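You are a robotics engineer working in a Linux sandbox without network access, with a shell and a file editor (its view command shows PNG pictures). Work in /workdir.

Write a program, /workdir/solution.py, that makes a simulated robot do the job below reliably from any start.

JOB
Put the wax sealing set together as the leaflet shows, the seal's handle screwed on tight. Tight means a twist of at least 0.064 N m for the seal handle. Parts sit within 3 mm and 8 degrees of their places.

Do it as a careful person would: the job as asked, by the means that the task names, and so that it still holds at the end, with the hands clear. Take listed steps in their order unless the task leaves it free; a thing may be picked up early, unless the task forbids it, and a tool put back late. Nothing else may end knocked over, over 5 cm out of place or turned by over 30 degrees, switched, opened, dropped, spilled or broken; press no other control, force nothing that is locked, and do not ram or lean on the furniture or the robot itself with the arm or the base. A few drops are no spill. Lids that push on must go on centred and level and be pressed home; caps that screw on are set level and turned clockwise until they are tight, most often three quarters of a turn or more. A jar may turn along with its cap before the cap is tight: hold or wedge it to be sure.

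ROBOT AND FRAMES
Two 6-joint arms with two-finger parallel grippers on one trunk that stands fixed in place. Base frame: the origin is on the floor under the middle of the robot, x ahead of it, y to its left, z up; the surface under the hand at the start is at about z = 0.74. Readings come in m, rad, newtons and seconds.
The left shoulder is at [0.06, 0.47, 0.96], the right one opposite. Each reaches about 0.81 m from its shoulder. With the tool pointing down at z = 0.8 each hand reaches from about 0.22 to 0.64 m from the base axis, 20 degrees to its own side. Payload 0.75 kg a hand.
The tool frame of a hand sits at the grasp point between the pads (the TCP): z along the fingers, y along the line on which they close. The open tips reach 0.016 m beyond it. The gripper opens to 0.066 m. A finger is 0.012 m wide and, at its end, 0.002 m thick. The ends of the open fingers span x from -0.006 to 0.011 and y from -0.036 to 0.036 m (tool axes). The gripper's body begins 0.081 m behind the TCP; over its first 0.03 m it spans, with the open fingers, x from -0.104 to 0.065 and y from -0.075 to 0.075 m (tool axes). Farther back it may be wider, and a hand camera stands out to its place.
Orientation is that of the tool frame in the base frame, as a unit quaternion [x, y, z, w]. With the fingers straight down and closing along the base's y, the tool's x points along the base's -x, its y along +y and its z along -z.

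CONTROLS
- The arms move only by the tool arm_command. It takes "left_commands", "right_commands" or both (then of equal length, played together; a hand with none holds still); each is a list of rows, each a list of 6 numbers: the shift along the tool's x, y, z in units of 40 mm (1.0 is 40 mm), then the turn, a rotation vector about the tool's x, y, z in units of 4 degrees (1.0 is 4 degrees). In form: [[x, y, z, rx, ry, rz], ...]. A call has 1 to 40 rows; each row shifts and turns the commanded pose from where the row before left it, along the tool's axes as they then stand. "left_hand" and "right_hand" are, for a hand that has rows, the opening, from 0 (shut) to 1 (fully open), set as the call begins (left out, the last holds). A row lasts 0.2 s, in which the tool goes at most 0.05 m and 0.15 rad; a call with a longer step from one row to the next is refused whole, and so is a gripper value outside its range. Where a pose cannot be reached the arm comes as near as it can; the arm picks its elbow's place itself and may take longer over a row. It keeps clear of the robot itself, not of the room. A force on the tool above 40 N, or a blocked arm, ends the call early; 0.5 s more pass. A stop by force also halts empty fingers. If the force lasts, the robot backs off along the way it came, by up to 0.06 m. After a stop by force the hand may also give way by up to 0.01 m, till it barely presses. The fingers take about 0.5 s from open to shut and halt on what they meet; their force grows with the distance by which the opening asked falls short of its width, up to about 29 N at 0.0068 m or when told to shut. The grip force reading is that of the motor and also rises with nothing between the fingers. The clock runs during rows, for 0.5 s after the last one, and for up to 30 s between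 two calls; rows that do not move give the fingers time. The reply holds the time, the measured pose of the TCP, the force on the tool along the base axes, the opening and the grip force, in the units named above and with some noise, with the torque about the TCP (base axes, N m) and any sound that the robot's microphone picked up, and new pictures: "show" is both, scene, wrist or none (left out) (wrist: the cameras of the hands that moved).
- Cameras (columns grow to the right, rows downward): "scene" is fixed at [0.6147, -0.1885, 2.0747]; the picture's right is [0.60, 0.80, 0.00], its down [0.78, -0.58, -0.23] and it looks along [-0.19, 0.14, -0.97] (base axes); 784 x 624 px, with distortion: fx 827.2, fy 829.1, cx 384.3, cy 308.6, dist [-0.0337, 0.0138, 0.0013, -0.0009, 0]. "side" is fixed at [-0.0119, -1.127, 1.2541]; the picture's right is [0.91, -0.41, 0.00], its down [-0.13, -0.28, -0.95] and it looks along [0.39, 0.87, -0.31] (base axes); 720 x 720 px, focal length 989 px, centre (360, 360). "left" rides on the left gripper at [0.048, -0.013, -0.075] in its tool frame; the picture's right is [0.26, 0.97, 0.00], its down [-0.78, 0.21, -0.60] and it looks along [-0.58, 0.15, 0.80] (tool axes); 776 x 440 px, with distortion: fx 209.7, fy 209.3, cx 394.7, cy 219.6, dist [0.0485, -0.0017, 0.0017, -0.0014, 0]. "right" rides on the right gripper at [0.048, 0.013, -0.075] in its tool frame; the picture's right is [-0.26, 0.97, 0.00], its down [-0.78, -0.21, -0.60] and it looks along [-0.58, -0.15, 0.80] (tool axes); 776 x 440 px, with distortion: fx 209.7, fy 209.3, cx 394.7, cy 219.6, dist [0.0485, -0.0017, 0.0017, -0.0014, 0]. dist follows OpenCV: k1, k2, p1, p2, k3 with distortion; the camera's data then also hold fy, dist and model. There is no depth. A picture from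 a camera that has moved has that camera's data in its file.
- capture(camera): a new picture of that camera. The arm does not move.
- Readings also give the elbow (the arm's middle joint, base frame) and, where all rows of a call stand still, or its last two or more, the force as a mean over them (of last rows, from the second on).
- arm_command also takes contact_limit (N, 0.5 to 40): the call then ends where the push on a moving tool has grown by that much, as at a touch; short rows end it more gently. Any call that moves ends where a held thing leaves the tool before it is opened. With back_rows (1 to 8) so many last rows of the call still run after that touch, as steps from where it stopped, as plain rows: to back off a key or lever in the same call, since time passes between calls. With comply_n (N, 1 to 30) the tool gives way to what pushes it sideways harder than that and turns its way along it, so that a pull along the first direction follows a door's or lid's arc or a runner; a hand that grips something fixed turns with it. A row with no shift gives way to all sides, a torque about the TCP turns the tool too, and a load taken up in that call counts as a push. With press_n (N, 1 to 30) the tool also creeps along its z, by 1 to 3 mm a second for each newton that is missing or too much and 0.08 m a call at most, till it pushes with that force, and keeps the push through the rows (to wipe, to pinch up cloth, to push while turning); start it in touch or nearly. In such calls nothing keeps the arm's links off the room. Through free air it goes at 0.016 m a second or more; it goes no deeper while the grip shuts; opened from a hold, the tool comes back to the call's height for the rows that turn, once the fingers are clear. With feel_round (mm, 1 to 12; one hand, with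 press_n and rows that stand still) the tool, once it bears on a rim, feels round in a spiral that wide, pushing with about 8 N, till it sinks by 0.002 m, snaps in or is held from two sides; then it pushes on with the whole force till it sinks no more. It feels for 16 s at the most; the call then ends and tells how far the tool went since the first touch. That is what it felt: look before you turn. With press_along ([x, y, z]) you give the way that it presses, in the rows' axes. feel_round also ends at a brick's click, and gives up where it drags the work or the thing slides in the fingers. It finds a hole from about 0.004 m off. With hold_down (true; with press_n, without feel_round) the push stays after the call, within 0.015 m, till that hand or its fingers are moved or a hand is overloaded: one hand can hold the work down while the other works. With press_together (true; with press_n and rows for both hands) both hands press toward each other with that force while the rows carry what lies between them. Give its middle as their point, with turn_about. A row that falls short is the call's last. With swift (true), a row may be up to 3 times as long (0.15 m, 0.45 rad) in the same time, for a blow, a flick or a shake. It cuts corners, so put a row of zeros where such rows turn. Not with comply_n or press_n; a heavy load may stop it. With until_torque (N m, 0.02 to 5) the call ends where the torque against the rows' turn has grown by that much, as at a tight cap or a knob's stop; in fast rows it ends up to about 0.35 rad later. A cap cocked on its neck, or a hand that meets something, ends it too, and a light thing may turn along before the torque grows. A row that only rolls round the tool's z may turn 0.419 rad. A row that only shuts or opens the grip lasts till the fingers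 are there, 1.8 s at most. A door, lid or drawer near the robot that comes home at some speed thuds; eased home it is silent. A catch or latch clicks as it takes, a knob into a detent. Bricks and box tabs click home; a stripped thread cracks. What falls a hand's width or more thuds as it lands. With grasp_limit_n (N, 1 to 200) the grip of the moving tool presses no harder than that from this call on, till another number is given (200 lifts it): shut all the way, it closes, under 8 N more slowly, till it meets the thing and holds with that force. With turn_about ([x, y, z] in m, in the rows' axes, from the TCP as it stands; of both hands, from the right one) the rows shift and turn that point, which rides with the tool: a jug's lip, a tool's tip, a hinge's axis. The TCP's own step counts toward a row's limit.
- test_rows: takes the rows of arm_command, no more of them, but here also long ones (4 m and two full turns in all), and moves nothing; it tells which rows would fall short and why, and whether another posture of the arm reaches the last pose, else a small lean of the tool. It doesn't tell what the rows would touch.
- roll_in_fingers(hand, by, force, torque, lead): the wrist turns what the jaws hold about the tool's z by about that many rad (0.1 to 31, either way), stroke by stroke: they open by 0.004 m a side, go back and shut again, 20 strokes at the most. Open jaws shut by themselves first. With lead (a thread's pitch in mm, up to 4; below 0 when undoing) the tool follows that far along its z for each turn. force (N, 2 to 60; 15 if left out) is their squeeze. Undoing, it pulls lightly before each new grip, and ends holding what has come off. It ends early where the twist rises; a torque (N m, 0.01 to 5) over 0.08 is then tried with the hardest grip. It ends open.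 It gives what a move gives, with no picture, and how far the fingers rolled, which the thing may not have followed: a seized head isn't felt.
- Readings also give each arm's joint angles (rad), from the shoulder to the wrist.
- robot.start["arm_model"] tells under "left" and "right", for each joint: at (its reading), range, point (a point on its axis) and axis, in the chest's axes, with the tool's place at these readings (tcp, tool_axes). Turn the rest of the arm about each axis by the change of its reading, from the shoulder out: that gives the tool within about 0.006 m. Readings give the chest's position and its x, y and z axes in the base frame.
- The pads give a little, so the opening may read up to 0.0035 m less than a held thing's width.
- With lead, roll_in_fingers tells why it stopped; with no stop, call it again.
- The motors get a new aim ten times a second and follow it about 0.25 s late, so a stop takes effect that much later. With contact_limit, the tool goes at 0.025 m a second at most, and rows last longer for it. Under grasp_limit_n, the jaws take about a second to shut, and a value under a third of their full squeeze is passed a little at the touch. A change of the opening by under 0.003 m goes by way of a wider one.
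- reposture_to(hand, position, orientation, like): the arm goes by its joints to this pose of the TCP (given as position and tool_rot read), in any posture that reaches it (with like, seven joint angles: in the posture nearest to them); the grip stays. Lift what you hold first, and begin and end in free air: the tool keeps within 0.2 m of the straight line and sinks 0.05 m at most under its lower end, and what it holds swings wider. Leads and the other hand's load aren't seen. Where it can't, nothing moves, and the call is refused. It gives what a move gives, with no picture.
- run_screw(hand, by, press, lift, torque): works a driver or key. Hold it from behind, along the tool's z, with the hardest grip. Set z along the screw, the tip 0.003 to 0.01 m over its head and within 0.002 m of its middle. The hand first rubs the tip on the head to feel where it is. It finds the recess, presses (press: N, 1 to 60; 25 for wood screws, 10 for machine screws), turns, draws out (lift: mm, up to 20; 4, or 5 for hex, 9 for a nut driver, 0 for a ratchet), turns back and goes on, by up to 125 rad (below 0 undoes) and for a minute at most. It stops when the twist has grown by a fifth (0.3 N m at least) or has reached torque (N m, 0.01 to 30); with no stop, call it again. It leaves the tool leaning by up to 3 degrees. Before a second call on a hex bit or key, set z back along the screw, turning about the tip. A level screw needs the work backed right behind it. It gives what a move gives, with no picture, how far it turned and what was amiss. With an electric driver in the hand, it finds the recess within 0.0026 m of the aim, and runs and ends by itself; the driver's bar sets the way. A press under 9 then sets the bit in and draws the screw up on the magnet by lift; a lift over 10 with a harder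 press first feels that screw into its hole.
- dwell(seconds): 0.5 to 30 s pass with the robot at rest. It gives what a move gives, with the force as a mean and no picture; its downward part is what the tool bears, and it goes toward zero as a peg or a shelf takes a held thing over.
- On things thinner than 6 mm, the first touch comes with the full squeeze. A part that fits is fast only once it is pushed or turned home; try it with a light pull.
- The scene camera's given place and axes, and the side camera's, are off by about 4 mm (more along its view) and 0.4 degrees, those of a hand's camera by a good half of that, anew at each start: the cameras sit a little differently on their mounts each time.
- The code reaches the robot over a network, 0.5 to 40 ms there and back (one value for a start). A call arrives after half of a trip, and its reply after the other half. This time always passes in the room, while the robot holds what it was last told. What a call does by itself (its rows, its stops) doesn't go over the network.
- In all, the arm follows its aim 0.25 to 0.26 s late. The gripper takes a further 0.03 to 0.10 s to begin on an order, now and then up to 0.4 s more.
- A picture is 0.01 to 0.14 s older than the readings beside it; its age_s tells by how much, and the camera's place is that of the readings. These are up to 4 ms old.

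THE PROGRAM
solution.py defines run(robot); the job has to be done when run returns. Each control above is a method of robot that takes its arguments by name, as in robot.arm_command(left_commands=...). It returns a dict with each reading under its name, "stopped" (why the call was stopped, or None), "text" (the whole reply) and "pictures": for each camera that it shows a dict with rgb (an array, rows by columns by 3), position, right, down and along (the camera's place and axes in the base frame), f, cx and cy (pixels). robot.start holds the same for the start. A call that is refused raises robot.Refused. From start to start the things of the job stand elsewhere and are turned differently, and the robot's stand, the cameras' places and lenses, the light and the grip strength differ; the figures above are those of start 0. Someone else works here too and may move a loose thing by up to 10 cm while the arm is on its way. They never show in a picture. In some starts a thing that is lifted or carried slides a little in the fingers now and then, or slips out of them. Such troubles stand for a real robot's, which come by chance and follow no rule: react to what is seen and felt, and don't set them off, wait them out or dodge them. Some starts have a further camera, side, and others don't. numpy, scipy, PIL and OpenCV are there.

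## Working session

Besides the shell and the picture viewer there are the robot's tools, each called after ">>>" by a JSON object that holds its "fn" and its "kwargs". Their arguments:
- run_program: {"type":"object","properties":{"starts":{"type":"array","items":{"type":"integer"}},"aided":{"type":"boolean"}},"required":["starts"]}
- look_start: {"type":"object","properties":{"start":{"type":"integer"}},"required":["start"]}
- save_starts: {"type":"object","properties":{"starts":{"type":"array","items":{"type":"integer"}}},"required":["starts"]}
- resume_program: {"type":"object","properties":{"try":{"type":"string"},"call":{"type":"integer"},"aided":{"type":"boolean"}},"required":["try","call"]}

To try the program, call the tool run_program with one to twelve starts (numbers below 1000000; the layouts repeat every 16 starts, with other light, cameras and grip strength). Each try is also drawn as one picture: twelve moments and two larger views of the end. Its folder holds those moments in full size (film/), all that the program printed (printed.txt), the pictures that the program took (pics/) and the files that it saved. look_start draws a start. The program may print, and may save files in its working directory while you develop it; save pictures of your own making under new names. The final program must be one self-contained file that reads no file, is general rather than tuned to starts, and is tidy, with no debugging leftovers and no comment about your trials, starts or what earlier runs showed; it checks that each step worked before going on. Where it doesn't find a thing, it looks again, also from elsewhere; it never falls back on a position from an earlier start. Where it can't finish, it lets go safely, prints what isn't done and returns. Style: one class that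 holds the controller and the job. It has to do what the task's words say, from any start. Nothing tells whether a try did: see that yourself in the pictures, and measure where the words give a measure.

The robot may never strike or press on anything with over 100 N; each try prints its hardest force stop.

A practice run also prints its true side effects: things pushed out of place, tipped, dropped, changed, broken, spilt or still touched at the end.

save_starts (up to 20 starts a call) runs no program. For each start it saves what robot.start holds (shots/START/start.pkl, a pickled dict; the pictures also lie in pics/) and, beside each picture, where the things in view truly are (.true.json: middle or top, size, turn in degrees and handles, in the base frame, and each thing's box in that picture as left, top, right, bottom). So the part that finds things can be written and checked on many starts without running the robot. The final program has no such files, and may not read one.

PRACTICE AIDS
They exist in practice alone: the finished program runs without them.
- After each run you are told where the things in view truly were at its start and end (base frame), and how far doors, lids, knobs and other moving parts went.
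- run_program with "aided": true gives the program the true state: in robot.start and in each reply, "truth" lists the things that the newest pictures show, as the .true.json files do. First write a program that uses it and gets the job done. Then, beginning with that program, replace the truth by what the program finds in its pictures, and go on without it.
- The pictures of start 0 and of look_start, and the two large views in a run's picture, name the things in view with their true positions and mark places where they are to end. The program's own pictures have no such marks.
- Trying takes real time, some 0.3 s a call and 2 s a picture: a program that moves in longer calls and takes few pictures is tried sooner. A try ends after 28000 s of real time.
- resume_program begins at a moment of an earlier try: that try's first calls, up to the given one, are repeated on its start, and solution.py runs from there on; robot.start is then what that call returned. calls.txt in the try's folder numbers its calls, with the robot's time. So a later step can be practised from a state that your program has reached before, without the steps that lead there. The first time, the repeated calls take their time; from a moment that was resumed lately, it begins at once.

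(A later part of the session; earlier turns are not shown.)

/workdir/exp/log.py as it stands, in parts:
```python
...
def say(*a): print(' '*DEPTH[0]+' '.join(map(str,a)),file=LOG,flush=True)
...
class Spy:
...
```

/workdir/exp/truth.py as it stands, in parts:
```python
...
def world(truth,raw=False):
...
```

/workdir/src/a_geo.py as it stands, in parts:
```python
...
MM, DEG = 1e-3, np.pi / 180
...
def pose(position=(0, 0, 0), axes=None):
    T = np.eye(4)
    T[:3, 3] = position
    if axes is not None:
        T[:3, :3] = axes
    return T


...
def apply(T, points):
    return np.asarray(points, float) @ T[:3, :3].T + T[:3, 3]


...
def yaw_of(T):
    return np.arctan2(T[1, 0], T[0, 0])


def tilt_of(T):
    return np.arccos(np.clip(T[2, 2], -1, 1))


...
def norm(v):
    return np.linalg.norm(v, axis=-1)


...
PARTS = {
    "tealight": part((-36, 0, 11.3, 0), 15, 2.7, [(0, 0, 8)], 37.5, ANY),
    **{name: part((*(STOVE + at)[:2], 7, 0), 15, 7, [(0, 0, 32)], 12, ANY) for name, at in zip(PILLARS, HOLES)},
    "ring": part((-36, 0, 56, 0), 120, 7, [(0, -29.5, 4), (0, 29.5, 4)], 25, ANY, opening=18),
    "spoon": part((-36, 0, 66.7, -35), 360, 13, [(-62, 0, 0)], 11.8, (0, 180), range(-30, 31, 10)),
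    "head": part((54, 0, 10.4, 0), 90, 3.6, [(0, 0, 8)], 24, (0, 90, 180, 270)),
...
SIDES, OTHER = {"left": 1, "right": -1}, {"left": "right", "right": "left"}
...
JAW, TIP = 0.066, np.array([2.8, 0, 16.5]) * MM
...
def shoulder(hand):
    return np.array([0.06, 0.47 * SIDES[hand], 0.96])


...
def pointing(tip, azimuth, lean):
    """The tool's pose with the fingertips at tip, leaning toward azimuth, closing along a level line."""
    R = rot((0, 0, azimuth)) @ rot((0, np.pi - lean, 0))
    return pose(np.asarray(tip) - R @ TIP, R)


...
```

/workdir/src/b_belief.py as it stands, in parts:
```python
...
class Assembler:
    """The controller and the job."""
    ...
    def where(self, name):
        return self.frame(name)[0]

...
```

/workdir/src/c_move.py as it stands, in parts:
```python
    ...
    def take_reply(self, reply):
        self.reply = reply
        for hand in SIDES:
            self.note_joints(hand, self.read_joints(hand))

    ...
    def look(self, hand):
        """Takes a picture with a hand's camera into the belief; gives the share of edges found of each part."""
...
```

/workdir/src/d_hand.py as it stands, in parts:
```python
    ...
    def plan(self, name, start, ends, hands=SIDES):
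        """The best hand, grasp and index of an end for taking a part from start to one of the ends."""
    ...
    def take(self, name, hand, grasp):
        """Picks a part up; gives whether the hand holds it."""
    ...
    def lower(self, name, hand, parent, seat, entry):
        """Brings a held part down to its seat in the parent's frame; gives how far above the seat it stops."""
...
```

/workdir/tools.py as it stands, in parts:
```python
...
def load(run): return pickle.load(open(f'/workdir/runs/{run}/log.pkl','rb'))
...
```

```bash
cd /workdir && cat src/c_move.py src/d_hand.py
```

```text
    # -------------------------------------------------------------- moving

    def send(self, hand, aims, still=0, **options):
        """Plays joint aims as rows; gives False if the robot stopped the call."""
        rows, T = [], forward(hand, self.aim[hand])[0]
        for q in aims:
            U = forward(hand, q)[0]
            step = gap(T, U)
            count = int(max(norm(step[:3]) / 0.045, norm(step[3:]) / 0.14)) + 1
            for _ in range(count):
                rows.append((np.r_[step[:3] @ T[:3, :3] / 0.04, step[3:] @ T[:3, :3] / (4 * DEG)] / count).tolist())
                T = nudge(T, step / count)
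            self.aim[hand] = q
        rows += [[0.0] * 6] * still
        for start in range(0, len(rows), 40):
            self.take_reply(self.robot.arm_command(**{hand + "_commands": rows[start:start + 40]}, **options))
            if self.reply["stopped"]:
                self.anchor(hand)
                return False
        return True

    def take_reply(self, reply):
        self.reply = reply
        for hand in SIDES:
            self.note_joints(hand, self.read_joints(hand))

    def anchor(self, hand):
        """After a stop the commanded pose is unknown: commands the pose where the arm stands."""
        self.aim[hand] = self.joints[hand] + self.lag[hand]
        T = forward(hand, self.aim[hand])[0]
        self.take_reply(self.robot.reposture_to(hand=hand, position=T[:3, 3].tolist(),
                                                orientation=Rotation.from_matrix(T[:3, :3]).as_quat().tolist()))

    def follow(self, hand, path, still=0, free=True, **options):
        """Goes through these joint readings, leading each joint by its friction; learns the lag in free air."""
        aims, last = [], self.joints[hand]
        for q in path:
            self.way[hand] = np.where(np.abs(q - last) > 2e-4, np.sign(q - last), self.way[hand])
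            aims.append(q + self.lag[hand] + FRICTION * self.way[hand])
            last = q
        done = self.send(hand, aims, still, **options)
        if done and free:
            self.lag[hand] = np.clip(self.lag[hand] + 0.8 * (last - self.joints[hand]), SAG - 0.03, SAG + 0.03)
        return done

    def readings_for(self, hand, T):
        """What the joints read when the tool truly is at T."""
        return backward(hand, T @ inv(self.local[hand])) - self.offset[hand]

    def glide(self, hand, goal, pace=0.015, **options):
        """Takes the tool along a straight line, by pace a row."""
        T = self.where(hand)
        step = gap(T, goal)
        count = int(max(norm(step[:3]), 0.2 * norm(step[3:])) / pace) + 1
        shares = np.arange(1, count + 1) / count
        return self.follow(hand, [self.readings_for(hand, nudge(T, step * share)) for share in shares], **options)

    def miss(self, hand, goal, point):
        """The step that takes a point of the tool to where it is with the tool at goal."""
        return gap(self.where(hand) @ pose(point), goal @ pose(point))

    def creep(self, hand, miss, point, free=True):
        """One small step by miss at a point of the tool, sparing the shoulder a reversal where it can."""
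        weights = 1 / np.array([0.3 * MM] * 2 + [1.5 * MM] + [0.5 * DEG] * 3)
        q = self.joints[hand]
        J = jacobian(hand, q + self.offset[hand], apply(self.where(hand), point)) * weights[:, None]
        for _ in range(2):
            step = np.linalg.solve(J.T @ J + np.eye(6) / 0.02 ** 2, J.T @ (miss * weights))
            J = J * ((step * self.way[hand] > 0) | (np.abs(step) > 0.3 * FRICTION))
        return self.follow(hand, [q + step], free=free)

    def settle(self, hand, goal, point=TIP, across=0.6, height=2.0, turn=1.0):
        """Creeps until a point of the tool is within these bounds (mm, degrees) of its place at goal."""
        for _ in range(8):
            miss = self.miss(hand, goal, point)
            if norm(miss[:2]) < across * MM and abs(miss[2]) < height * MM and norm(miss[3:]) < turn * DEG:
                return True
            if not self.creep(hand, 0.7 * miss, point):
                break
        return False

    def grip(self, hand, width, force=200):
        """Opens or shuts the fingers to a width and gives the width that they come to."""
        self.send(hand, [], 4, grasp_limit_n=force, **{hand + "_hand": float(np.clip(width / JAW, 0, 1))})
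        return self.width(hand)

    def look(self, hand):
        """Takes a picture with a hand's camera into the belief; gives the share of edges found of each part."""
        view = self.wrist_view(hand, self.robot.capture(camera=hand)["pictures"][hand])
        if hand not in self.calibrated and self.find_fingers(view, hand) >= 0.7:
            self.calibrated.add(hand)
        self.mask_fingers(view, hand)
        self.view = view
        return self.take_in(view)

    # -------------------------------------------------------------- keeping clear

    def held(self, hand):
        return next((name for name in self.parts() if self.parent[name] == hand), None)

    def obstacles(self, *without):
        """Points on everything that stands on the table."""
        return np.concatenate([self.clutter] + [apply(self.where(name), SHAPES[name].skin) for name in self.parts()
                                                if name not in without and self.parent[name] not in SIDES])

    def room(self, T, width, obstacles):
        """How far the hand at T keeps from the obstacles, the table and the leaflet, beyond a margin."""
        corners = np.concatenate([both_fingers(FINGER, width).reshape(-1, 3), HOUSING.reshape(-1, 3)])
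        points = apply(T, corners)
        behind = (self.leaflet - points[:, 0]) * np.cos(LEAFLET_LEAN) + (points[:, 2] - TABLE) * np.sin(LEAFLET_LEAN)
        room = np.min(np.minimum(points[:, 2] - TABLE, behind - 4 * MM) - 0.06 * norm(corners - TIP))
        near = apply(inv(T), obstacles[norm(obstacles - T[:3, 3]) < 0.2])
        return min(room, np.min(-depth_in_hand(near, width) - 0.06 * norm(near - TIP), initial=1.0))

    def travel(self, hand, goal, width=None):
        """Goes up, over and down to goal, as low as is safe for the hand and what it holds."""
        name, obstacles = self.held(hand), self.obstacles()
        start, wide = self.where(hand), max(self.width(hand), width or 0)

        def clear(q):
            T = forward(hand, q + self.offset[hand])[0]
            room = self.room(T, wide, obstacles)
            if name:
                U = T @ self.local[name]
                room = min(room, apply(U, SHAPES[name].skin)[:, 2].min() - TABLE - 0.01,
                           -depth_in(SHAPES[name], apply(inv(U), obstacles)).max())
            return room

        least = min(0.016, clear(self.readings_for(hand, goal)) - 0.002, clear(self.joints[hand]) - 0.002)
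        for level in min(start[2, 3], goal[2, 3]) + np.arange(0, 0.2, 0.012):
            ends = [self.within_reach(hand, raised(T, max(0, level - T[2, 3]))) for T in (start, goal)]
            count = int(np.max(np.abs(ends[1] - ends[0]) / [0.04, 0.04, 0.08, 0.1, 0.1, 0.13])) + 2
            path = np.linspace(*ends, count)
            if min(map(clear, path)) > max(least, 0.016 if level < TABLE + 0.12 else 0):
                break
        if level > start[2, 3] + 0.003 and not self.follow(hand, np.linspace(self.joints[hand], path[0], 4)[1:]):
            return False
        opening = {} if width is None else {hand + "_hand": min(width / JAW, 1.0)}
        ease = np.sin(np.linspace(0, np.pi / 2, int(1.3 * count) + 1)[1:]) ** 2
        return (self.follow(hand, path[0] + ease[:, None] * (path[-1] - path[0]), 1, **opening)
                and (level < goal[2, 3] + 0.003 or self.glide(hand, goal, still=1)))

    def within_reach(self, hand, T):
        """The joint readings for T, drawn in toward the shoulder if the arm would be stretched."""
        out = (T[:3, 3] - HAND * T[:3, 2] - shoulder(hand)) * [1, 1, 0]
        for _ in range(30):
            q = self.readings_for(hand, T)
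            if q[2] >= LOW[2] - 0.05:
                break
            T = nudge(T, np.r_[-0.002 * unit(out), 0, 0, 0])
        return q

    def strain(self, hand, T):
        """How awkward a pose is for an arm; infinite out of reach."""
        q = self.readings_for(hand, T)
        if (q < LOW).any() or (q > HIGH).any():
            return np.inf
        return (2 * max(0, 1 - q[2]) ** 2 + 3 * max(0, 0.6 - q[4]) ** 2 + 0.25 * q[3] ** 2 + 0.06 * q[5] ** 2
                + 1.5 * (np.pi - tilt_of(T)) ** 2)

    def park(self, hand):
        goal = pointing((0.26, 0.45 * SIDES[hand], 1.0), -0.1 * SIDES[hand], 0)
        if norm(self.where(hand)[:3, 3] - goal[:3, 3]) > 0.06:
            self.travel(hand, goal)

    def look_at(self, hand, point, distance=0.1, swing=0.0):
        """Looks at a point from about that far beyond the fingertips."""
        self.park(OTHER[hand])
        azimuth = np.arctan2(*(point - shoulder(hand))[1::-1]) + swing
        obstacles = self.obstacles()
        for away, lean in product((distance, distance + 0.04, distance + 0.08), np.arange(5, 60, 5) * DEG):
            T = pointing(point, azimuth, lean) @ pose((-0.02, 0, -away))
            if self.strain(hand, T) < np.inf and self.room(T, JAW, obstacles) > 0.02:
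                self.travel(hand, T, None if self.held(hand) else JAW)
                return self.look(hand)
        return {}

    # -------------------------------------------------------------- taking and putting

    def grasps(self, name):
        """The poses of the tool, in the part's frame, in which it may take the part."""
        kind = PARTS[name]
        for pinch, azimuth, lean, roll in product(kind.pinch, kind.azimuths, np.arange(0, 46, 5) * DEG, kind.rolls):
            if name == "spoon":
                tip = np.array([62, 0, -1]) * MM
            else:
                tip = rot((0, 0, azimuth)) @ pinch * MM + UP * 3 * MM * np.sin(lean)
            yield pointing(tip, azimuth, lean) @ pose(TIP) @ pose(axes=rot((roll, 0, 0))) @ pose(-TIP)

    def plan(self, name, start, ends, hands=SIDES):
        """The best hand, grasp and index of an end for taking a part from start to one of the ends."""
        kind, options = PARTS[name], []
        obstacles = self.obstacles(name)
        for hand, grasp in product(hands, self.grasps(name)):
            taking = self.strain(hand, start @ grasp)
            if taking < np.inf:
                options += [(taking + putting, hand, grasp, index) for index, end in enumerate(ends)
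                            if (putting := self.strain(hand, end @ grasp)) < np.inf]
        best, rooms = SimpleNamespace(cost=np.inf), {}

        def cramp(T, width):
            key = (np.round(T, 3) + 0).tobytes(), width
            if key not in rooms:
                rooms[key] = self.room(T, width, obstacles)
            return np.inf if rooms[key] < -1.5 * MM else max(0, 1 - rooms[key] / (2 * MM)) ** 2

        for cost, hand, grasp, index in sorted(options, key=lambda option: option[0]):
            if cost >= best.cost:
                break
            cost += cramp(start @ grasp, kind.opening)
            if cost < best.cost:
                cost += cramp(ends[index] @ grasp, kind.width + RELEASE)
            if cost < best.cost:
                best = SimpleNamespace(cost=cost, hand=hand, grasp=grasp, index=index)
        return best

    def take(self, name, hand, grasp):
        """Picks a part up; gives whether the hand holds it."""
        kind = PARTS[name]
        self.park(OTHER[hand])
        over = SHAPES[name].high[2] - apply(grasp, TIP)[2]
        self.travel(hand, raised(self.where(name) @ grasp, over + 0.03), JAW)
        if self.look(hand).get(name, 0) < FOUND:
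            return False
        self.glide(hand, raised(self.where(name) @ grasp, over + 0.008), still=1, **{hand + "_hand": kind.opening / JAW})
        if self.look(hand).get(name, 0) < FOUND:
            return False
        self.glide(hand, raised(self.where(name) @ grasp, 0.004), 0.006)
        self.look(hand)
        self.settle(hand, self.where(name) @ grasp, across=0.8, height=1.3)
        self.look(hand)
        self.attach(name, hand)
        width = self.grip(hand, 0)
        self.local[name][1, 3] -= apply(self.local[name] @ grasp, TIP)[1]
        self.loosen(name, spread(0.7, 1.5))
        self.look(hand)
        self.glide(hand, raised(self.where(hand), 0.025), 0.006)
        self.loosen(name, spread(0.7, 2))
        return self.look(hand).get(name, 0) >= FOUND and abs(width - kind.width) < 0.005

    def lower(self, name, hand, parent, seat, entry):
        """Brings a held part down to its seat in the parent's frame; gives how far above the seat it stops."""
        def goal(height=0.0):
            return raised(self.where(parent) @ seat, height) @ inv(self.local[name])

        def look():
            self.loosen(name, spread(0.1, 0.2))
            return self.look(hand)

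        self.travel(hand, goal(entry + 0.02))
        self.loosen(name, spread(0.5, 1.5))
        look()
        self.glide(hand, goal(entry + 0.008), 0.005)
        look()
        point = self.local[name][:3, 3]
        self.settle(hand, goal(entry + 0.003), point)
        look()
        for _ in range(10):
            miss = self.miss(hand, goal(), point)
            height = -miss[2]
            if height < entry - 1.5 * MM:
                break
            miss[2] = -2 * MM if norm(miss[:2]) < 0.6 * MM else min(0, entry + 2 * MM - height)
            miss[:2] *= 0.7
            self.creep(hand, miss, point)
        look()
        for _ in range(5):
            miss = self.miss(hand, goal(-2 * MM), point)
            self.creep(hand, 0.7 * miss, point)
        look()
        return -self.miss(hand, goal(), point)[2]

    def let_go(self, name, hand, parent):
        self.attach(name, parent)
        self.grip(hand, self.width(hand) + RELEASE)
        self.lag[hand] = SAG.copy()
        self.loosen(name, spread(1, 2))
        self.glide(hand, raised(self.where(hand), 0.04), 0.008, still=1)
        return self.look(hand)
```

```bash
cd /workdir && cat mk.sh exp/log.py exp/truth.py exp/e6.py dev.py tools.py
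```

```text
#!/bin/sh
cd /workdir; cat src/*.py exp/truth.py exp/log.py "$@" > solution.py; python -m py_compile solution.py


# ---- development logging
import pickle,functools,time,copy
np.set_printoptions(precision=1,suppress=True,linewidth=200)
LOG=open('log.txt','w'); DEPTH=[0]; NP=[0]; CALLS=[0]; REC=[]
def say(*a): print(' '*DEPTH[0]+' '.join(map(str,a)),file=LOG,flush=True)
def mmdeg(g): return np.array(g)*([1e3]*3+[57.3]*3)
def short(a):
    if isinstance(a,np.ndarray) and a.shape==(4,4): return str(a[:3,3]*1e3)
    if isinstance(a,np.ndarray): return str(a*1e3) if a.size<7 else '..'
    if isinstance(a,float): return f'{a:.4g}'
    if isinstance(a,dict): return ' '.join(f'{k}={short(v)}' for k,v in a.items())
    if isinstance(a,SimpleNamespace): return short(vars(a))
    if isinstance(a,(list,tuple)): return '..' if len(a)>3 else ','.join(map(short,a))
    return str(a)
def traced(name):
    f=getattr(Assembler,name,None)
    if f is None: return
    def g(s,*a,**k):
        say(f'>{name}',*map(short,a),short(k),f'#{CALLS[0]}'); DEPTH[0]+=1
        try: r=f(s,*a,**k)
        finally: DEPTH[0]-=1
        say(f'<{name}',short(r)); return r
    setattr(Assembler,name,g)
def overlay(A,view,k=2):
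    im=cv2.resize(view.rgb,None,fx=k,fy=k,interpolation=cv2.INTER_CUBIC); back=inv(A.where(view.camera))
    for n in A.parts():
        for p in project(view,apply(back@A.where(n),A.edges_of(view,n)[::2,0])): cv2.circle(im,tuple(np.int32(((p+.5)*k-.5)*16)),12,(0,255,255),-1,cv2.LINE_AA,4)
    return im if view.camera=='scene' else im[::-1,::-1]
class Spy:
    def __init__(s,r): s.r=r; s.start=r.start; s.truth=None
    def __getattr__(s,n):
        def f(**k):
            rep=getattr(s.r,n)(**k); CALLS[0]+=1
            if rep.get('truth'): s.truth=rep['truth']
            if rep.get('pictures'): s.picture=list(rep['pictures'].values())[0]
            if rep.get('stopped'): say('STOPPED',rep['stopped'])
            for l in rep['text'].split('\n'):
                if l.strip() and not l.startswith(('time','left_','right_','chest','truth','left joints allow','right joints allow')) and n!='capture': say('TEXT',l[:300])
            return rep
        return f
_take_in=Assembler.take_in; _match=Assembler.match; _send=Assembler.send
def match(s,view,name,rows,*a,**k):
    r=_match(s,view,name,rows,*a,**k); view.notes=getattr(view,'notes',[])+[f'{name[:2]}{name[-1] if name[-1].isdigit() else ""}/{len(rows)}:{r:.2f}'+(f'!{view.last[2]:.0f}' if view.last[2]>12 else '')]; return r
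def take_in(s,view,*a,**k):
    NP[0]+=1; state={k:copy.deepcopy(v) for k,v in vars(s).items() if k not in('robot','view','reply')}; state['reply']={k:v for k,v in s.reply.items() if k!='pictures'}
    pickle.dump((state,{k:(cv2.imencode('.png',v)[1] if k in('rgb','masked') else v) for k,v in vars(view).items() if k not in('tones','maps')}),open(f'p{NP[0]:03d}.pkl','wb'))
    r=_take_in(s,view,*a,**k); cv2.imwrite(f'p{NP[0]:03d}.jpg',overlay(s,view)[...,::-1],[1,88])
    say(f'P{NP[0]} #{CALLS[0]}',' '.join(getattr(view,'notes',[])))
    h=view.camera.split()[0]; n=s.held(h) if h in SIDES else None
    if n:
        T=s.where(n); B=inv(s.where('board'))@T; say('  held',n,'in hand',s.local[n][:3,3]*1e3,'axis',np.degrees(s.local[n][:2,2]),'sd',mmdeg(np.sqrt(np.diag(s.cov)[SLOT[n]])),'on board',B[:3,3]*1e3,np.degrees(B[:2,2]),f'{np.degrees(yaw_of(B)):.1f}')
        tr=getattr(s.robot,'truth',None)
        if tr and 'board' in (W:=world(tr,True)):
            c=[inv(W['board'][0])@t[0]@pose((0,0,0)) for m,t in W.items() if m[:4]==n[:4]]
            mid=apply(B,MID.get(n[:4],[0,0,0])); c=sorted(zip(c,[t[1] for m,t in W.items() if m[:4]==n[:4]]),key=lambda t:norm(t[0][:3,3]-mid))
            if c: say('  truth-belief',(c[0][0][:3,3]+[0,0,.007]-mid)*1e3,'tilt',c[0][1],f'yaw {np.degrees(yaw_of(c[0][0])):.0f}')
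    return r
MID={'teal':[0,0,.0075],'pill':[0,0,.028],'ring':[0,0,.005],'spoo':[.0395,0,-.003],'head':[0,0,.0105],'hand':[0,0,.033]}
def send(s,hand,aims,*a,**k):
    r=_send(s,hand,aims,*a,**k); R=s.reply
    REC.append((CALLS[0],hand,s.aim[hand].copy(),s.joints[hand].copy(),{k:v for k,v in R.items() if k.startswith(hand)})); return r
_creep=Assembler.creep
def creep(s,hand,miss,point,*a,**k):
    p=apply(s.where(hand),point); r=_creep(s,hand,miss,point,*a,**k); R=s.reply
    say('c',miss[:3]*1e3,'went',(apply(s.where(hand),point)-p)*1e3,'e',(s.aim[hand]-s.joints[hand])*1e3,'F',np.array(R[hand+'_contact_force'])); return r
Assembler.match=match; Assembler.take_in=take_in; Assembler.send=send; Assembler.creep=creep
for n in 'plan take lower let_go grip settle look_at press screw relay survey fit_part refind stroke seated anchor'.split(): traced(n)

NAMES={'sealing set board':'board','tealight':'tealight','stove pillar':'pillar','stove ring':'ring','melting spoon':'spoon','square seal head':'head','seal handle':'handle','pillar rack':'rack'}
def world(truth,raw=False):
    W={}; k=0
    for t in truth:
        n=NAMES.get(t['name'])
        if not n: continue
        T=flat(*t['centre'][:2],t['foot_top_z'][0],np.radians(t['yaw']))
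        if n=='spoon': T[2,3]=0.755; T=T@pose((-0.0395,0,0))@pose(axes=rot((0,6.5*DEG,0)))
        if n=='pillar': k+=1; n=f'pillar {k}'; T[2,3]=.7447
        W[n]=(flat(*t['centre'],np.radians(t['yaw'])),t['tilt']) if raw else T
    return W
def seed(A,truth,noise=0,rng=None):
    for n,T in world(truth).items():
        if noise: T=nudge(T,rng.normal(size=6)*[noise*MM,noise*MM,0,0,0,noise*DEG])
        A.suppose(n,None,T,spread((2.5,2.5,.4 if n=='spoon' or n in PILLARS else .05),(1,1,3) if n=='spoon' else (.5,.5,1) if n in PILLARS else (.02,.02,3)))

def run(robot):
    robot=Spy(robot); A=Assembler(robot)
    try:
        for h in SIDES: A.park(h)
        seed(A,robot.start['truth']); A.leaflet=.62
        for h in('right','left'): A.look_at(h,(A.where('board')[:3,3]+A.where('rack')[:3,3])/2,.13); A.look_at(h,A.where('board')[:3,3])
        for name in('tealight',*PILLARS,'ring','spoon','head'):
            k=PARTS[name]; p=A.plan(name,A.where(name),[A.where('board')@s for s in k.seats])
            if p.cost==np.inf: continue
            say('lean',180-np.degrees(tilt_of(p.grasp)))
            if not A.take(name,p.hand,p.grasp): break
            A.lower(name,p.hand,'board',k.seats[p.index],k.entry); A.let_go(name,p.hand,'board')
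            say('on board',A.local[name][:3,3]*1e3,np.degrees(A.local[name][:2,2]),'board',A.where('board')[:3,3]*1e3)
    finally: pickle.dump(REC,open('log.pkl','wb'))
import glob,pickle,json,time,sys
exec(''.join(open(f).read() for f in sorted(glob.glob('/workdir/src/*.py'))))
from tools import *
np.set_printoptions(precision=2,suppress=True,linewidth=170)
exec(open('/workdir/exp/truth.py').read())
def draw(A,view,k=2,box=None,mask=True):
    im=cv2.resize(view.rgb,None,fx=k,fy=k,interpolation=cv2.INTER_CUBIC); back=inv(A.where(view.camera))
    if mask:
        m=cv2.resize(view.masked,None,fx=k,fy=k,interpolation=cv2.INTER_NEAREST); im[(cv2.dilate(m,np.ones((3,3)))-m)>0]=(80,80,255)
    for n in A.parts():
        rows=A.edges_of(view,n)
        for p in project(view,apply(back@A.where(n),rows[:,0])): cv2.circle(im,tuple(np.int32(((p+.5)*k-.5)*16)),10,(0,255,255),-1,cv2.LINE_AA,4)
    if box is not None: im=im[int(box[1]*k):int((box[1]+box[3])*k),int(box[0]*k):int((box[0]+box[2])*k)]
    return im if view.camera=='scene' else im[::-1,::-1]
import pickle,cv2,numpy as np
def load(run): return pickle.load(open(f'/workdir/runs/{run}/log.pkl','rb'))
def pic(L,i):
    p=L[i]['pictures']; return p[list(p)[0]]
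def sheet(ims,cols,name='a',labels=None):
    ims=[np.ascontiguousarray(i) for i in ims]
    if labels is not None:
        for i,l in zip(ims,labels): cv2.putText(i,str(l),(3,14),0,0.5,(0,255,0),1,cv2.LINE_AA)
    while len(ims)%cols: ims.append(np.zeros_like(ims[0]))
    a=np.vstack([np.hstack(ims[j:j+cols]) for j in range(0,len(ims),cols)])
    cv2.imwrite(f'/workdir/v/{name}.png',a[...,::-1])
def zoom(im,x,y,w,h,k): return cv2.resize(im[y:y+h,x:x+w],None,fx=k,fy=k,interpolation=cv2.INTER_CUBIC)
```

View /workdir/runs/011_start1/film.png

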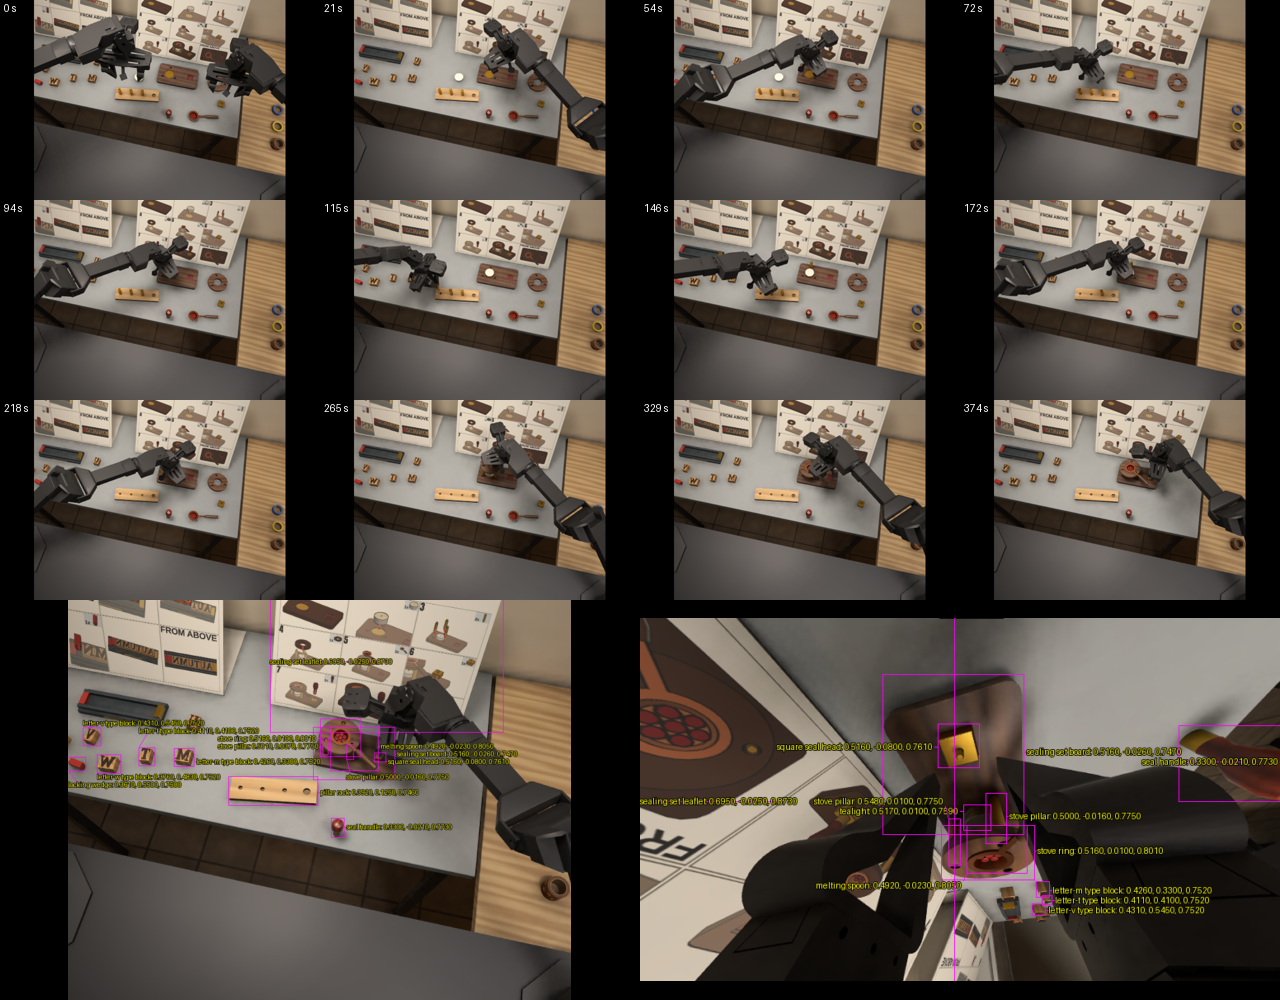

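```bash
cd /workdir && ls runs/011_start1 | head -30; tail -60 runs/011_start1/log.txt; tail -5 runs/011_start1/calls.txt; ls start0/pics
```

```text
calls.txt
film
film.png
log.pkl
log.txt
p001.jpg
p001.pkl
p002.jpg
p002.pkl
p003.jpg
p003.pkl
p004.jpg
p004.pkl
p005.jpg
p005.pkl
p006.jpg
p006.pkl
p007.jpg
p007.pkl
p008.jpg
p008.pkl
p009.jpg
p009.pkl
p010.jpg
p010.pkl
p011.jpg
p011.pkl
p012.jpg
p012.pkl
p013.jpg
 P79 #259 he/177:0.86 bo/29:0.55
 >settle right [ 431.  -223.3  765.2] across=0.8 height=1.3 #259
  c [ 0.9  1.4 -0.8] went [-0.6  0.3 -1.5] e [ 1.7 12.6 -8.4 -3.4 -2.4  0.8] F [-6.4 -4.7  3.1]
  c [1.3 1.2 0.3] went [ 0.9  1.2 -0.1] e [ 2.  11.  -5.9 -8.9 -5.1  1.9] F [-5.7 -5.9  3.4]
  c [0.6 0.3 0.4] went [ 1.   0.8 -0.1] e [ 1.3  8.9 -3.  -7.3 -6.   3.4] F [-7.4 -6.   3.6]
 <settle True
 P80 #263 he/177:0.87 bo/28:0.57
 >grip right 0  #263
 <grip 0.0233
 P81 #265 he/128:0.81 bo/70:0.83
   held head in hand [ 4.4  0.1 24.4] axis [-10.2  -0.5] sd [0.3 0.2 0.5 0.6 0.3 0.4] on board [197.7 -86.4  -0.3] [0.3 0.2] -96.3
   truth-belief [-0.8 -0.7  0.8] tilt 0 yaw -97
 P82 #267 he/128:0.79 bo/106:0.75
   held head in hand [ 4.6  0.4 24.2] axis [-12.7  -0.1] sd [0.3 0.2 0.5 0.8 0.4 0.5] on board [198.3 -87.   21.9] [0.1 2.9] -95.6
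   truth-belief [-0.3 -0.5  0.7] tilt 0 yaw -97
<take True
>lower head right board [54.   0.  10.4] 0.0036  #267
 P83 #270 bo/192:0.92 ri/192:0.81!14 he/129:0.77 sp/49:0.41 ha/43:0.77 pi1/35:0.80 te/33:0.42
   held head in hand [ 4.5  0.3 24.1] axis [-10.7   0.5] sd [0.3 0.2 0.5 0.7 0.3 0.5] on board [56.7  2.2 34.9] [ 1.3 -0.5] -1.5
   truth-belief [ 0.  -0.1  0.6] tilt 2 yaw -1
 P84 #272 bo/182:0.91 ri/177:0.73 he/131:0.83 sp/56:0.52 te/47:0.60 pi1/36:0.69 ha/36:0.83
   held head in hand [ 4.6  0.1 24.1] axis [-10.8   0.4] sd [0.2 0.2 0.4 0.6 0.3 0.4] on board [54.1 -0.4 20.7] [0.  0.1] 0.2
   truth-belief [-0.1  0.4  0.8] tilt 1 yaw 0
 >settle right [517.8 -78.8 781.6] [ 4.6  0.1 24.1]  #272
  c [ 0.3  0.  -2.6] went [ 0.1  0.6 -2.7] e [ 1.6  4.2 -5.3 -4.  -1.   0.9] F [-14.4 -12.    1.3]
  c [ 0.2 -0.4 -0.7] went [ 0.2  0.1 -0.5] e [ 1.9  5.2 -2.  -6.4  1.4  3.4] F [5.1 3.8 1.5]
  c [ 0.1 -0.5 -0.4] went [ 0.2 -1.5 -1.4] e [ 0.9  1.7  2.5  1.8 -3.7  0.7] F [-15.8 -11.8   0.9]
  c [-0.1  0.6  0.6] went [-0.4  0.5  0.1] e [-2.1  1.9 -3.7  2.4 -0.3 -0.1] F [-10.4  -7.8   1.2]
 <settle True
 P85 #277 bo/201:0.89 ri/170:0.75 he/131:0.72 sp/53:0.34 te/47:0.79 pi1/37:0.57 ha/31:0.84
   held head in hand [ 4.5  0.2 24.2] axis [-10.6   0.3] sd [0.2 0.2 0.4 0.5 0.2 0.4] on board [55.1  0.1 15.8] [-0.1  0.3] 0.3
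   truth-belief [-0.1 -0.2  0.7] tilt 1 yaw 0
 c [-0.1  0.8  0. ] went [ 0.   0.7 -0.1] e [ 1.5  3.  -0.8 -0.6 -1.2  1.4] F [1.6 1.6 1.9]
 c [-0.1  0.3 -2. ] went [-0.4 -0.6 -1.9] e [ 2.7  3.9 -2.4 -1.4 -3.7  3.4] F [-12.   -9.5   3.3]
 c [0.2 0.7 0. ] went [-0.   0.2 -0.2] e [ 3.3  2.7 -0.5 -2.  -6.8  4.5] F [-12.2 -10.5   0.9]
 c [0.2 0.6 0. ] went [-0.   0.1  0. ] e [ 4.   2.5  0.1 -2.7 -9.2  5.7] F [-11.8  -9.7   1.3]
 c [0.2 0.5 0. ] went [0.2 1.8 0.2] e [ 1.2  1.2  3.7  0.5 -8.2  2.3] F [-1.3 -1.2  2. ]
 c [ 0.  -0.7  0. ] went [ 0.2  0.1 -0.2] e [-2.7  2.1  1.3  3.2 -0.4 -0.3] F [4.5 2.8 1.9]
 c [-0.1 -0.8  0. ] went [-0.4  0.1  0. ] e [-2.3  2.6  0.2 -2.1  1.4 -1.2] F [-2.9 -2.   1. ]
 c [ 0.1 -0.9  0. ] went [ 0.8 -1.1 -0.2] e [-2.4  1.1  3.1  0.   0.3 -2.3] F [-4.5 -4.2 -0.2]
 c [-0.4 -0.1 -2. ] went [ 0.1 -0.  -0.2] e [-2.6  1.   9.6  3.8 -9.8 -5.6] F [-15.2 -12.1   1.6]
 c [-0.4 -0.1  0. ] went [-1.5  0.1 -2.6] e [-4.7  1.2 -0.2  5.3  2.7 -8. ] F [8.8 5.4 0.8]
 P86 #288 bo/199:0.87 ri/168:0.71 he/103:0.73 sp/72:0.35 te/47:0.72 pi1/39:0.64 ha/22:0.77
   held head in hand [ 4.5  0.  24.2] axis [-10.5   0.3] sd [0.2 0.2 0.4 0.5 0.2 0.3] on board [54.1 -0.4 10.6] [-0.1  0.2] 0.0
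   truth-belief [-0.1  0.4  0.9] tilt 1 yaw 0
 c [ 0.3  0.1 -1.6] went [ 0.1  0.3 -0.4] e [-3.1  2.3  2.3  0.1 -4.9 -4.1] F [-6.1 -4.1  1.1]
 c [ 0.3 -0.1 -1.2] went [-0.   0.  -0.2] e [ 0.2  3.4  2.6 -3.5 -7.2 -0.6] F [-9.6 -8.4  1.7]
 c [ 0.3 -0.1 -1.1] went [-0.1 -0.2 -0.2] e [ 0.8  5.4  0.8 -5.6 -8.2  0.8] F [-9.6 -7.6  1.3]
 c [ 0.3  0.1 -1. ] went [ 1.3  0.4 -0.2] e [ 0.9  7.  -0.8 -4.5 -2.7  1. ] F [2.4 2.4 5. ]
 c [-0.6 -0.2 -0.8] went [-0.9 -0.3 -0.1] e [-0.9  8.5 -1.3 -0.2 -2.4 -2.2] F [-0.1  0.   3.9]
 P87 #294 bo/199:0.88 ri/170:0.71 he/101:0.78 sp/73:0.34 te/47:0.77 pi1/39:0.69 ha/20:0.85
   held head in hand [ 4.5  0.1 24.2] axis [-10.6   0.3] sd [0.2 0.2 0.3 0.5 0.3 0.3] on board [54.1 -0.2  9.4] [-0.3  0.1] 0.2
   truth-belief [-0.   0.2  1.1] tilt 0 yaw 0
<lower -0.001034
>let_go head right board  #294
 >grip right 0.0373  #294
 <grip 0.0371
 P88 #297 ri/253:0.75 bo/222:0.96 he/138:0.91 sp/75:0.39 ha/53:0.79 pi3/37:0.86 pi1/32:0.78 te/30:0.57
<let_go ring=0.747 board=0.9595 head=0.9058 spoon=0.3867 handle=0.7925 pillar 3=0.8649 pillar 1=0.7812 tealight=0.5667
on board [53.2  0.8  8.6] [ 0.3 -0.1] board [517.5 -24.8 740.1]
293 369.3 s arm_command
294 369.3 s capture
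295 372.4 s arm_command
296 374.3 s arm_command
297 374.4 s capture
000_left.json
000_left.png
000_right.json
000_right.png
000_scene.json
000_scene.png
000_side.json
000_side.png
```

```bash
cd /workdir && cat >> exp/log.py <<'EOF'
def state_of(s):
    state={k:copy.deepcopy(v) for k,v in vars(s).items() if k not in('robot','view','reply')}; state['reply']={k:v for k,v in s.reply.items() if k!='pictures'}; return state
def restore(robot,path):
    st=pickle.load(open(path,'rb')); st=st[0] if isinstance(st,tuple) else st
    A=Assembler.__new__(Assembler); vars(A).update(st); A.robot=robot; A.take_reply(robot.start); return A
def finish(A):
    pickle.dump(REC,open('log.pkl','wb')); pickle.dump(state_of(A),open('end.pkl','wb'))
EOF
cat > exp/e7.py <<'EOF'

def run(robot):
    robot=Spy(robot); A=restore(robot,'/workdir/runs/011_start1/p088.pkl')
    try:
        A.look('right')
        name='handle'; k=PARTS[name]
        def grasps(name):
            for az,lean in product(k.azimuths,np.arange(0,46,2)*DEG):
                yield pointing((0,0,.049),az,lean)@pose(TIP-[0,0,.008])
        A.grasps=grasps
        p=A.plan(name,A.where(name),[A.where('board')@s for s in k.seats]); del A.grasps
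        say('lean',180-np.degrees(tilt_of(p.grasp)))
        A.take(name,p.hand,p.grasp)
        A.lower(name,p.hand,'board',k.seats[p.index],k.entry)
    finally: finish(A)
EOF
./mk.sh exp/e7.py && echo ok
export OMP_NUM_THREADS=1 OPENBLAS_NUM_THREADS=1
cat > t7.py <<'EOF'
from dev import *
for s in range(16):
    import glob
    tr=json.load(open(glob.glob(f'shots/{s}/pics/*scene.true.json')[0]))
    tr=tr if isinstance(tr,list) else tr.get('things',tr)
    W=world(tr); 
    if 'board' not in W: print(s,'no board'); continue
    p=apply(W['board'],[.054,0,0]); lf=[t for t in tr if t['name']=='sealing set leaflet']
    print(s,p[:2],[round(norm((p-shoulder(h))[:2]),3) for h in SIDES],round(np.degrees(yaw_of(W['board']))), round(lf[0]['centre'][0]-.068-p[0],3) if lf else None, W['handle'][:2,3] if 'handle' in W else None)
EOF
python t7.py
```

```text
ok
0 [ 0.53 -0.05] [np.float64(0.697), np.float64(0.629)] -78 None [ 0.51 -0.14]
1 [ 0.52 -0.08] [np.float64(0.714), np.float64(0.601)] -90 0.111 [ 0.33 -0.02]
2 [ 0.51 -0.08] [np.float64(0.716), np.float64(0.594)] -87 None [0.48 0.19]
3 [ 0.48 -0.07] [np.float64(0.681), np.float64(0.583)] -91 None [0.37 0.24]
4 [ 0.54 -0.11] [np.float64(0.747), np.float64(0.598)] -90 None [0.34 0.07]
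5 [ 0.49 -0.08] [np.float64(0.705), np.float64(0.581)] -86 None [0.55 0.11]
6 [ 0.53 -0.18] [np.float64(0.804), np.float64(0.554)] -81 None [0.54 0.01]
7 [ 0.52 -0.05] [np.float64(0.695), np.float64(0.622)] -90 0.097 [0.42 0.28]
8 [ 0.48 -0.16] [np.float64(0.752), np.float64(0.52)] -106 None [0.55 0.12]
9 [0.54 0.17] [np.float64(0.564), np.float64(0.796)] 96 None [ 0.46 -0.02]
10 [0.49 0.06] [np.float64(0.596), np.float64(0.685)] 98 None [ 0.38 -0.06]
11 [0.51 0.04] [np.float64(0.619), np.float64(0.684)] 93 0.119 [0.34 0.04]
12 [0.54 0.01] [np.float64(0.663), np.float64(0.674)] -107 0.142 [0.46 0.23]
13 [ 0.58 -0.04] [np.float64(0.728), np.float64(0.68)] -90 None [0.49 0.27]
14 [ 0.56 -0.06] [np.float64(0.731), np.float64(0.651)] -94 None [0.4  0.25]
15 [ 0.51 -0.11] [np.float64(0.738), np.float64(0.575)] -84 None [ 0.42 -0.23]
```

>>> {"fn": "resume_program", "kwargs": {"try": "011_start1", "call": 297, "aided": true}}

```text
start 1: the program ran to its end; ended at 412 s after 37 calls; force stops 0; side effects: wax handle is still touched; picture: runs/012_start1/film.png
truly, at the start (base frame, m): sealing set board middle [0.516, -0.025, 0.747], turned -90.0 degrees; tealight middle [0.474, 0.135, 0.747], turned -58.0 degrees; stove pillar middle [0.384, 0.191, 0.773], turned -81.0 degrees; stove pillar middle [0.391, 0.146, 0.773], turned -81.0 degrees; stove pillar middle [0.398, 0.1, 0.773], turned -81.0 degrees; stove ring middle [0.525, -0.198, 0.745], turned -72.0 degrees; melting spoon middle [0.358, -0.158, 0.748], turned -80.0 degrees; square seal head middle [0.429, -0.224, 0.75], turned 173.0 degrees; seal handle middle [0.33, -0.021, 0.773], turned 37.0 degrees; pillar rack middle [0.394, 0.123, 0.746], turned -81.0 degrees; daisy washi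 roll middle [0.379, -0.454, 0.747], turned -90.0 degrees; maple washi roll middle [0.306, -0.454, 0.755], turned -90.0 degrees; letter-m type block middle [0.426, 0.33, 0.752], turned -87.0 degrees; starry washi roll middle [0.452, -0.454, 0.747], turned -90.0 degrees; sealing set leaflet middle [0.695, -0.025, 0.873], turned -90.0 degrees; letter-u type block middle [0.511, 0.335, 0.752], turned -94.0 degrees
truly, at the end (base frame, m): sealing set board middle [0.516, -0.025, 0.747], turned -90.0 degrees; tealight middle [0.517, 0.012, 0.759], turned -60.0 degrees; stove pillar middle [0.55, 0.017, 0.776], turned -32.0 degrees; stove pillar middle [0.503, 0.042, 0.776], turned -77.0 degrees; stove pillar middle [0.474, -0.005, 0.761], turned -122.0 degrees; stove ring middle [0.52, 0.019, 0.795], turned -80.0 degrees; melting spoon middle [0.477, -0.052, 0.757], turned -154.0 degrees; square seal head middle [0.517, -0.078, 0.761], turned -90.0 degrees; seal handle middle [0.517, -0.078, 0.801], turned 17.0 degrees; sealing set leaflet middle [0.695, -0.025, 0.873], turned -90.0 degrees; pillar rack middle [0.393, 0.124, 0.746], turned -82.0 degrees; letter-w type block middle [0.376, 0.483, 0.752], turned -86.0 degrees; locking wedge middle [0.361, 0.55, 0.75], turned -10.0 degrees; letter-t type block middle [0.411, 0.41, 0.752], turned -85.0 degrees; letter-v type block middle [0.431, 0.545, 0.752], turned -95.0 degrees; letter-m type block middle [0.426, 0.33, 0.752], turned -87.0 degrees
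```

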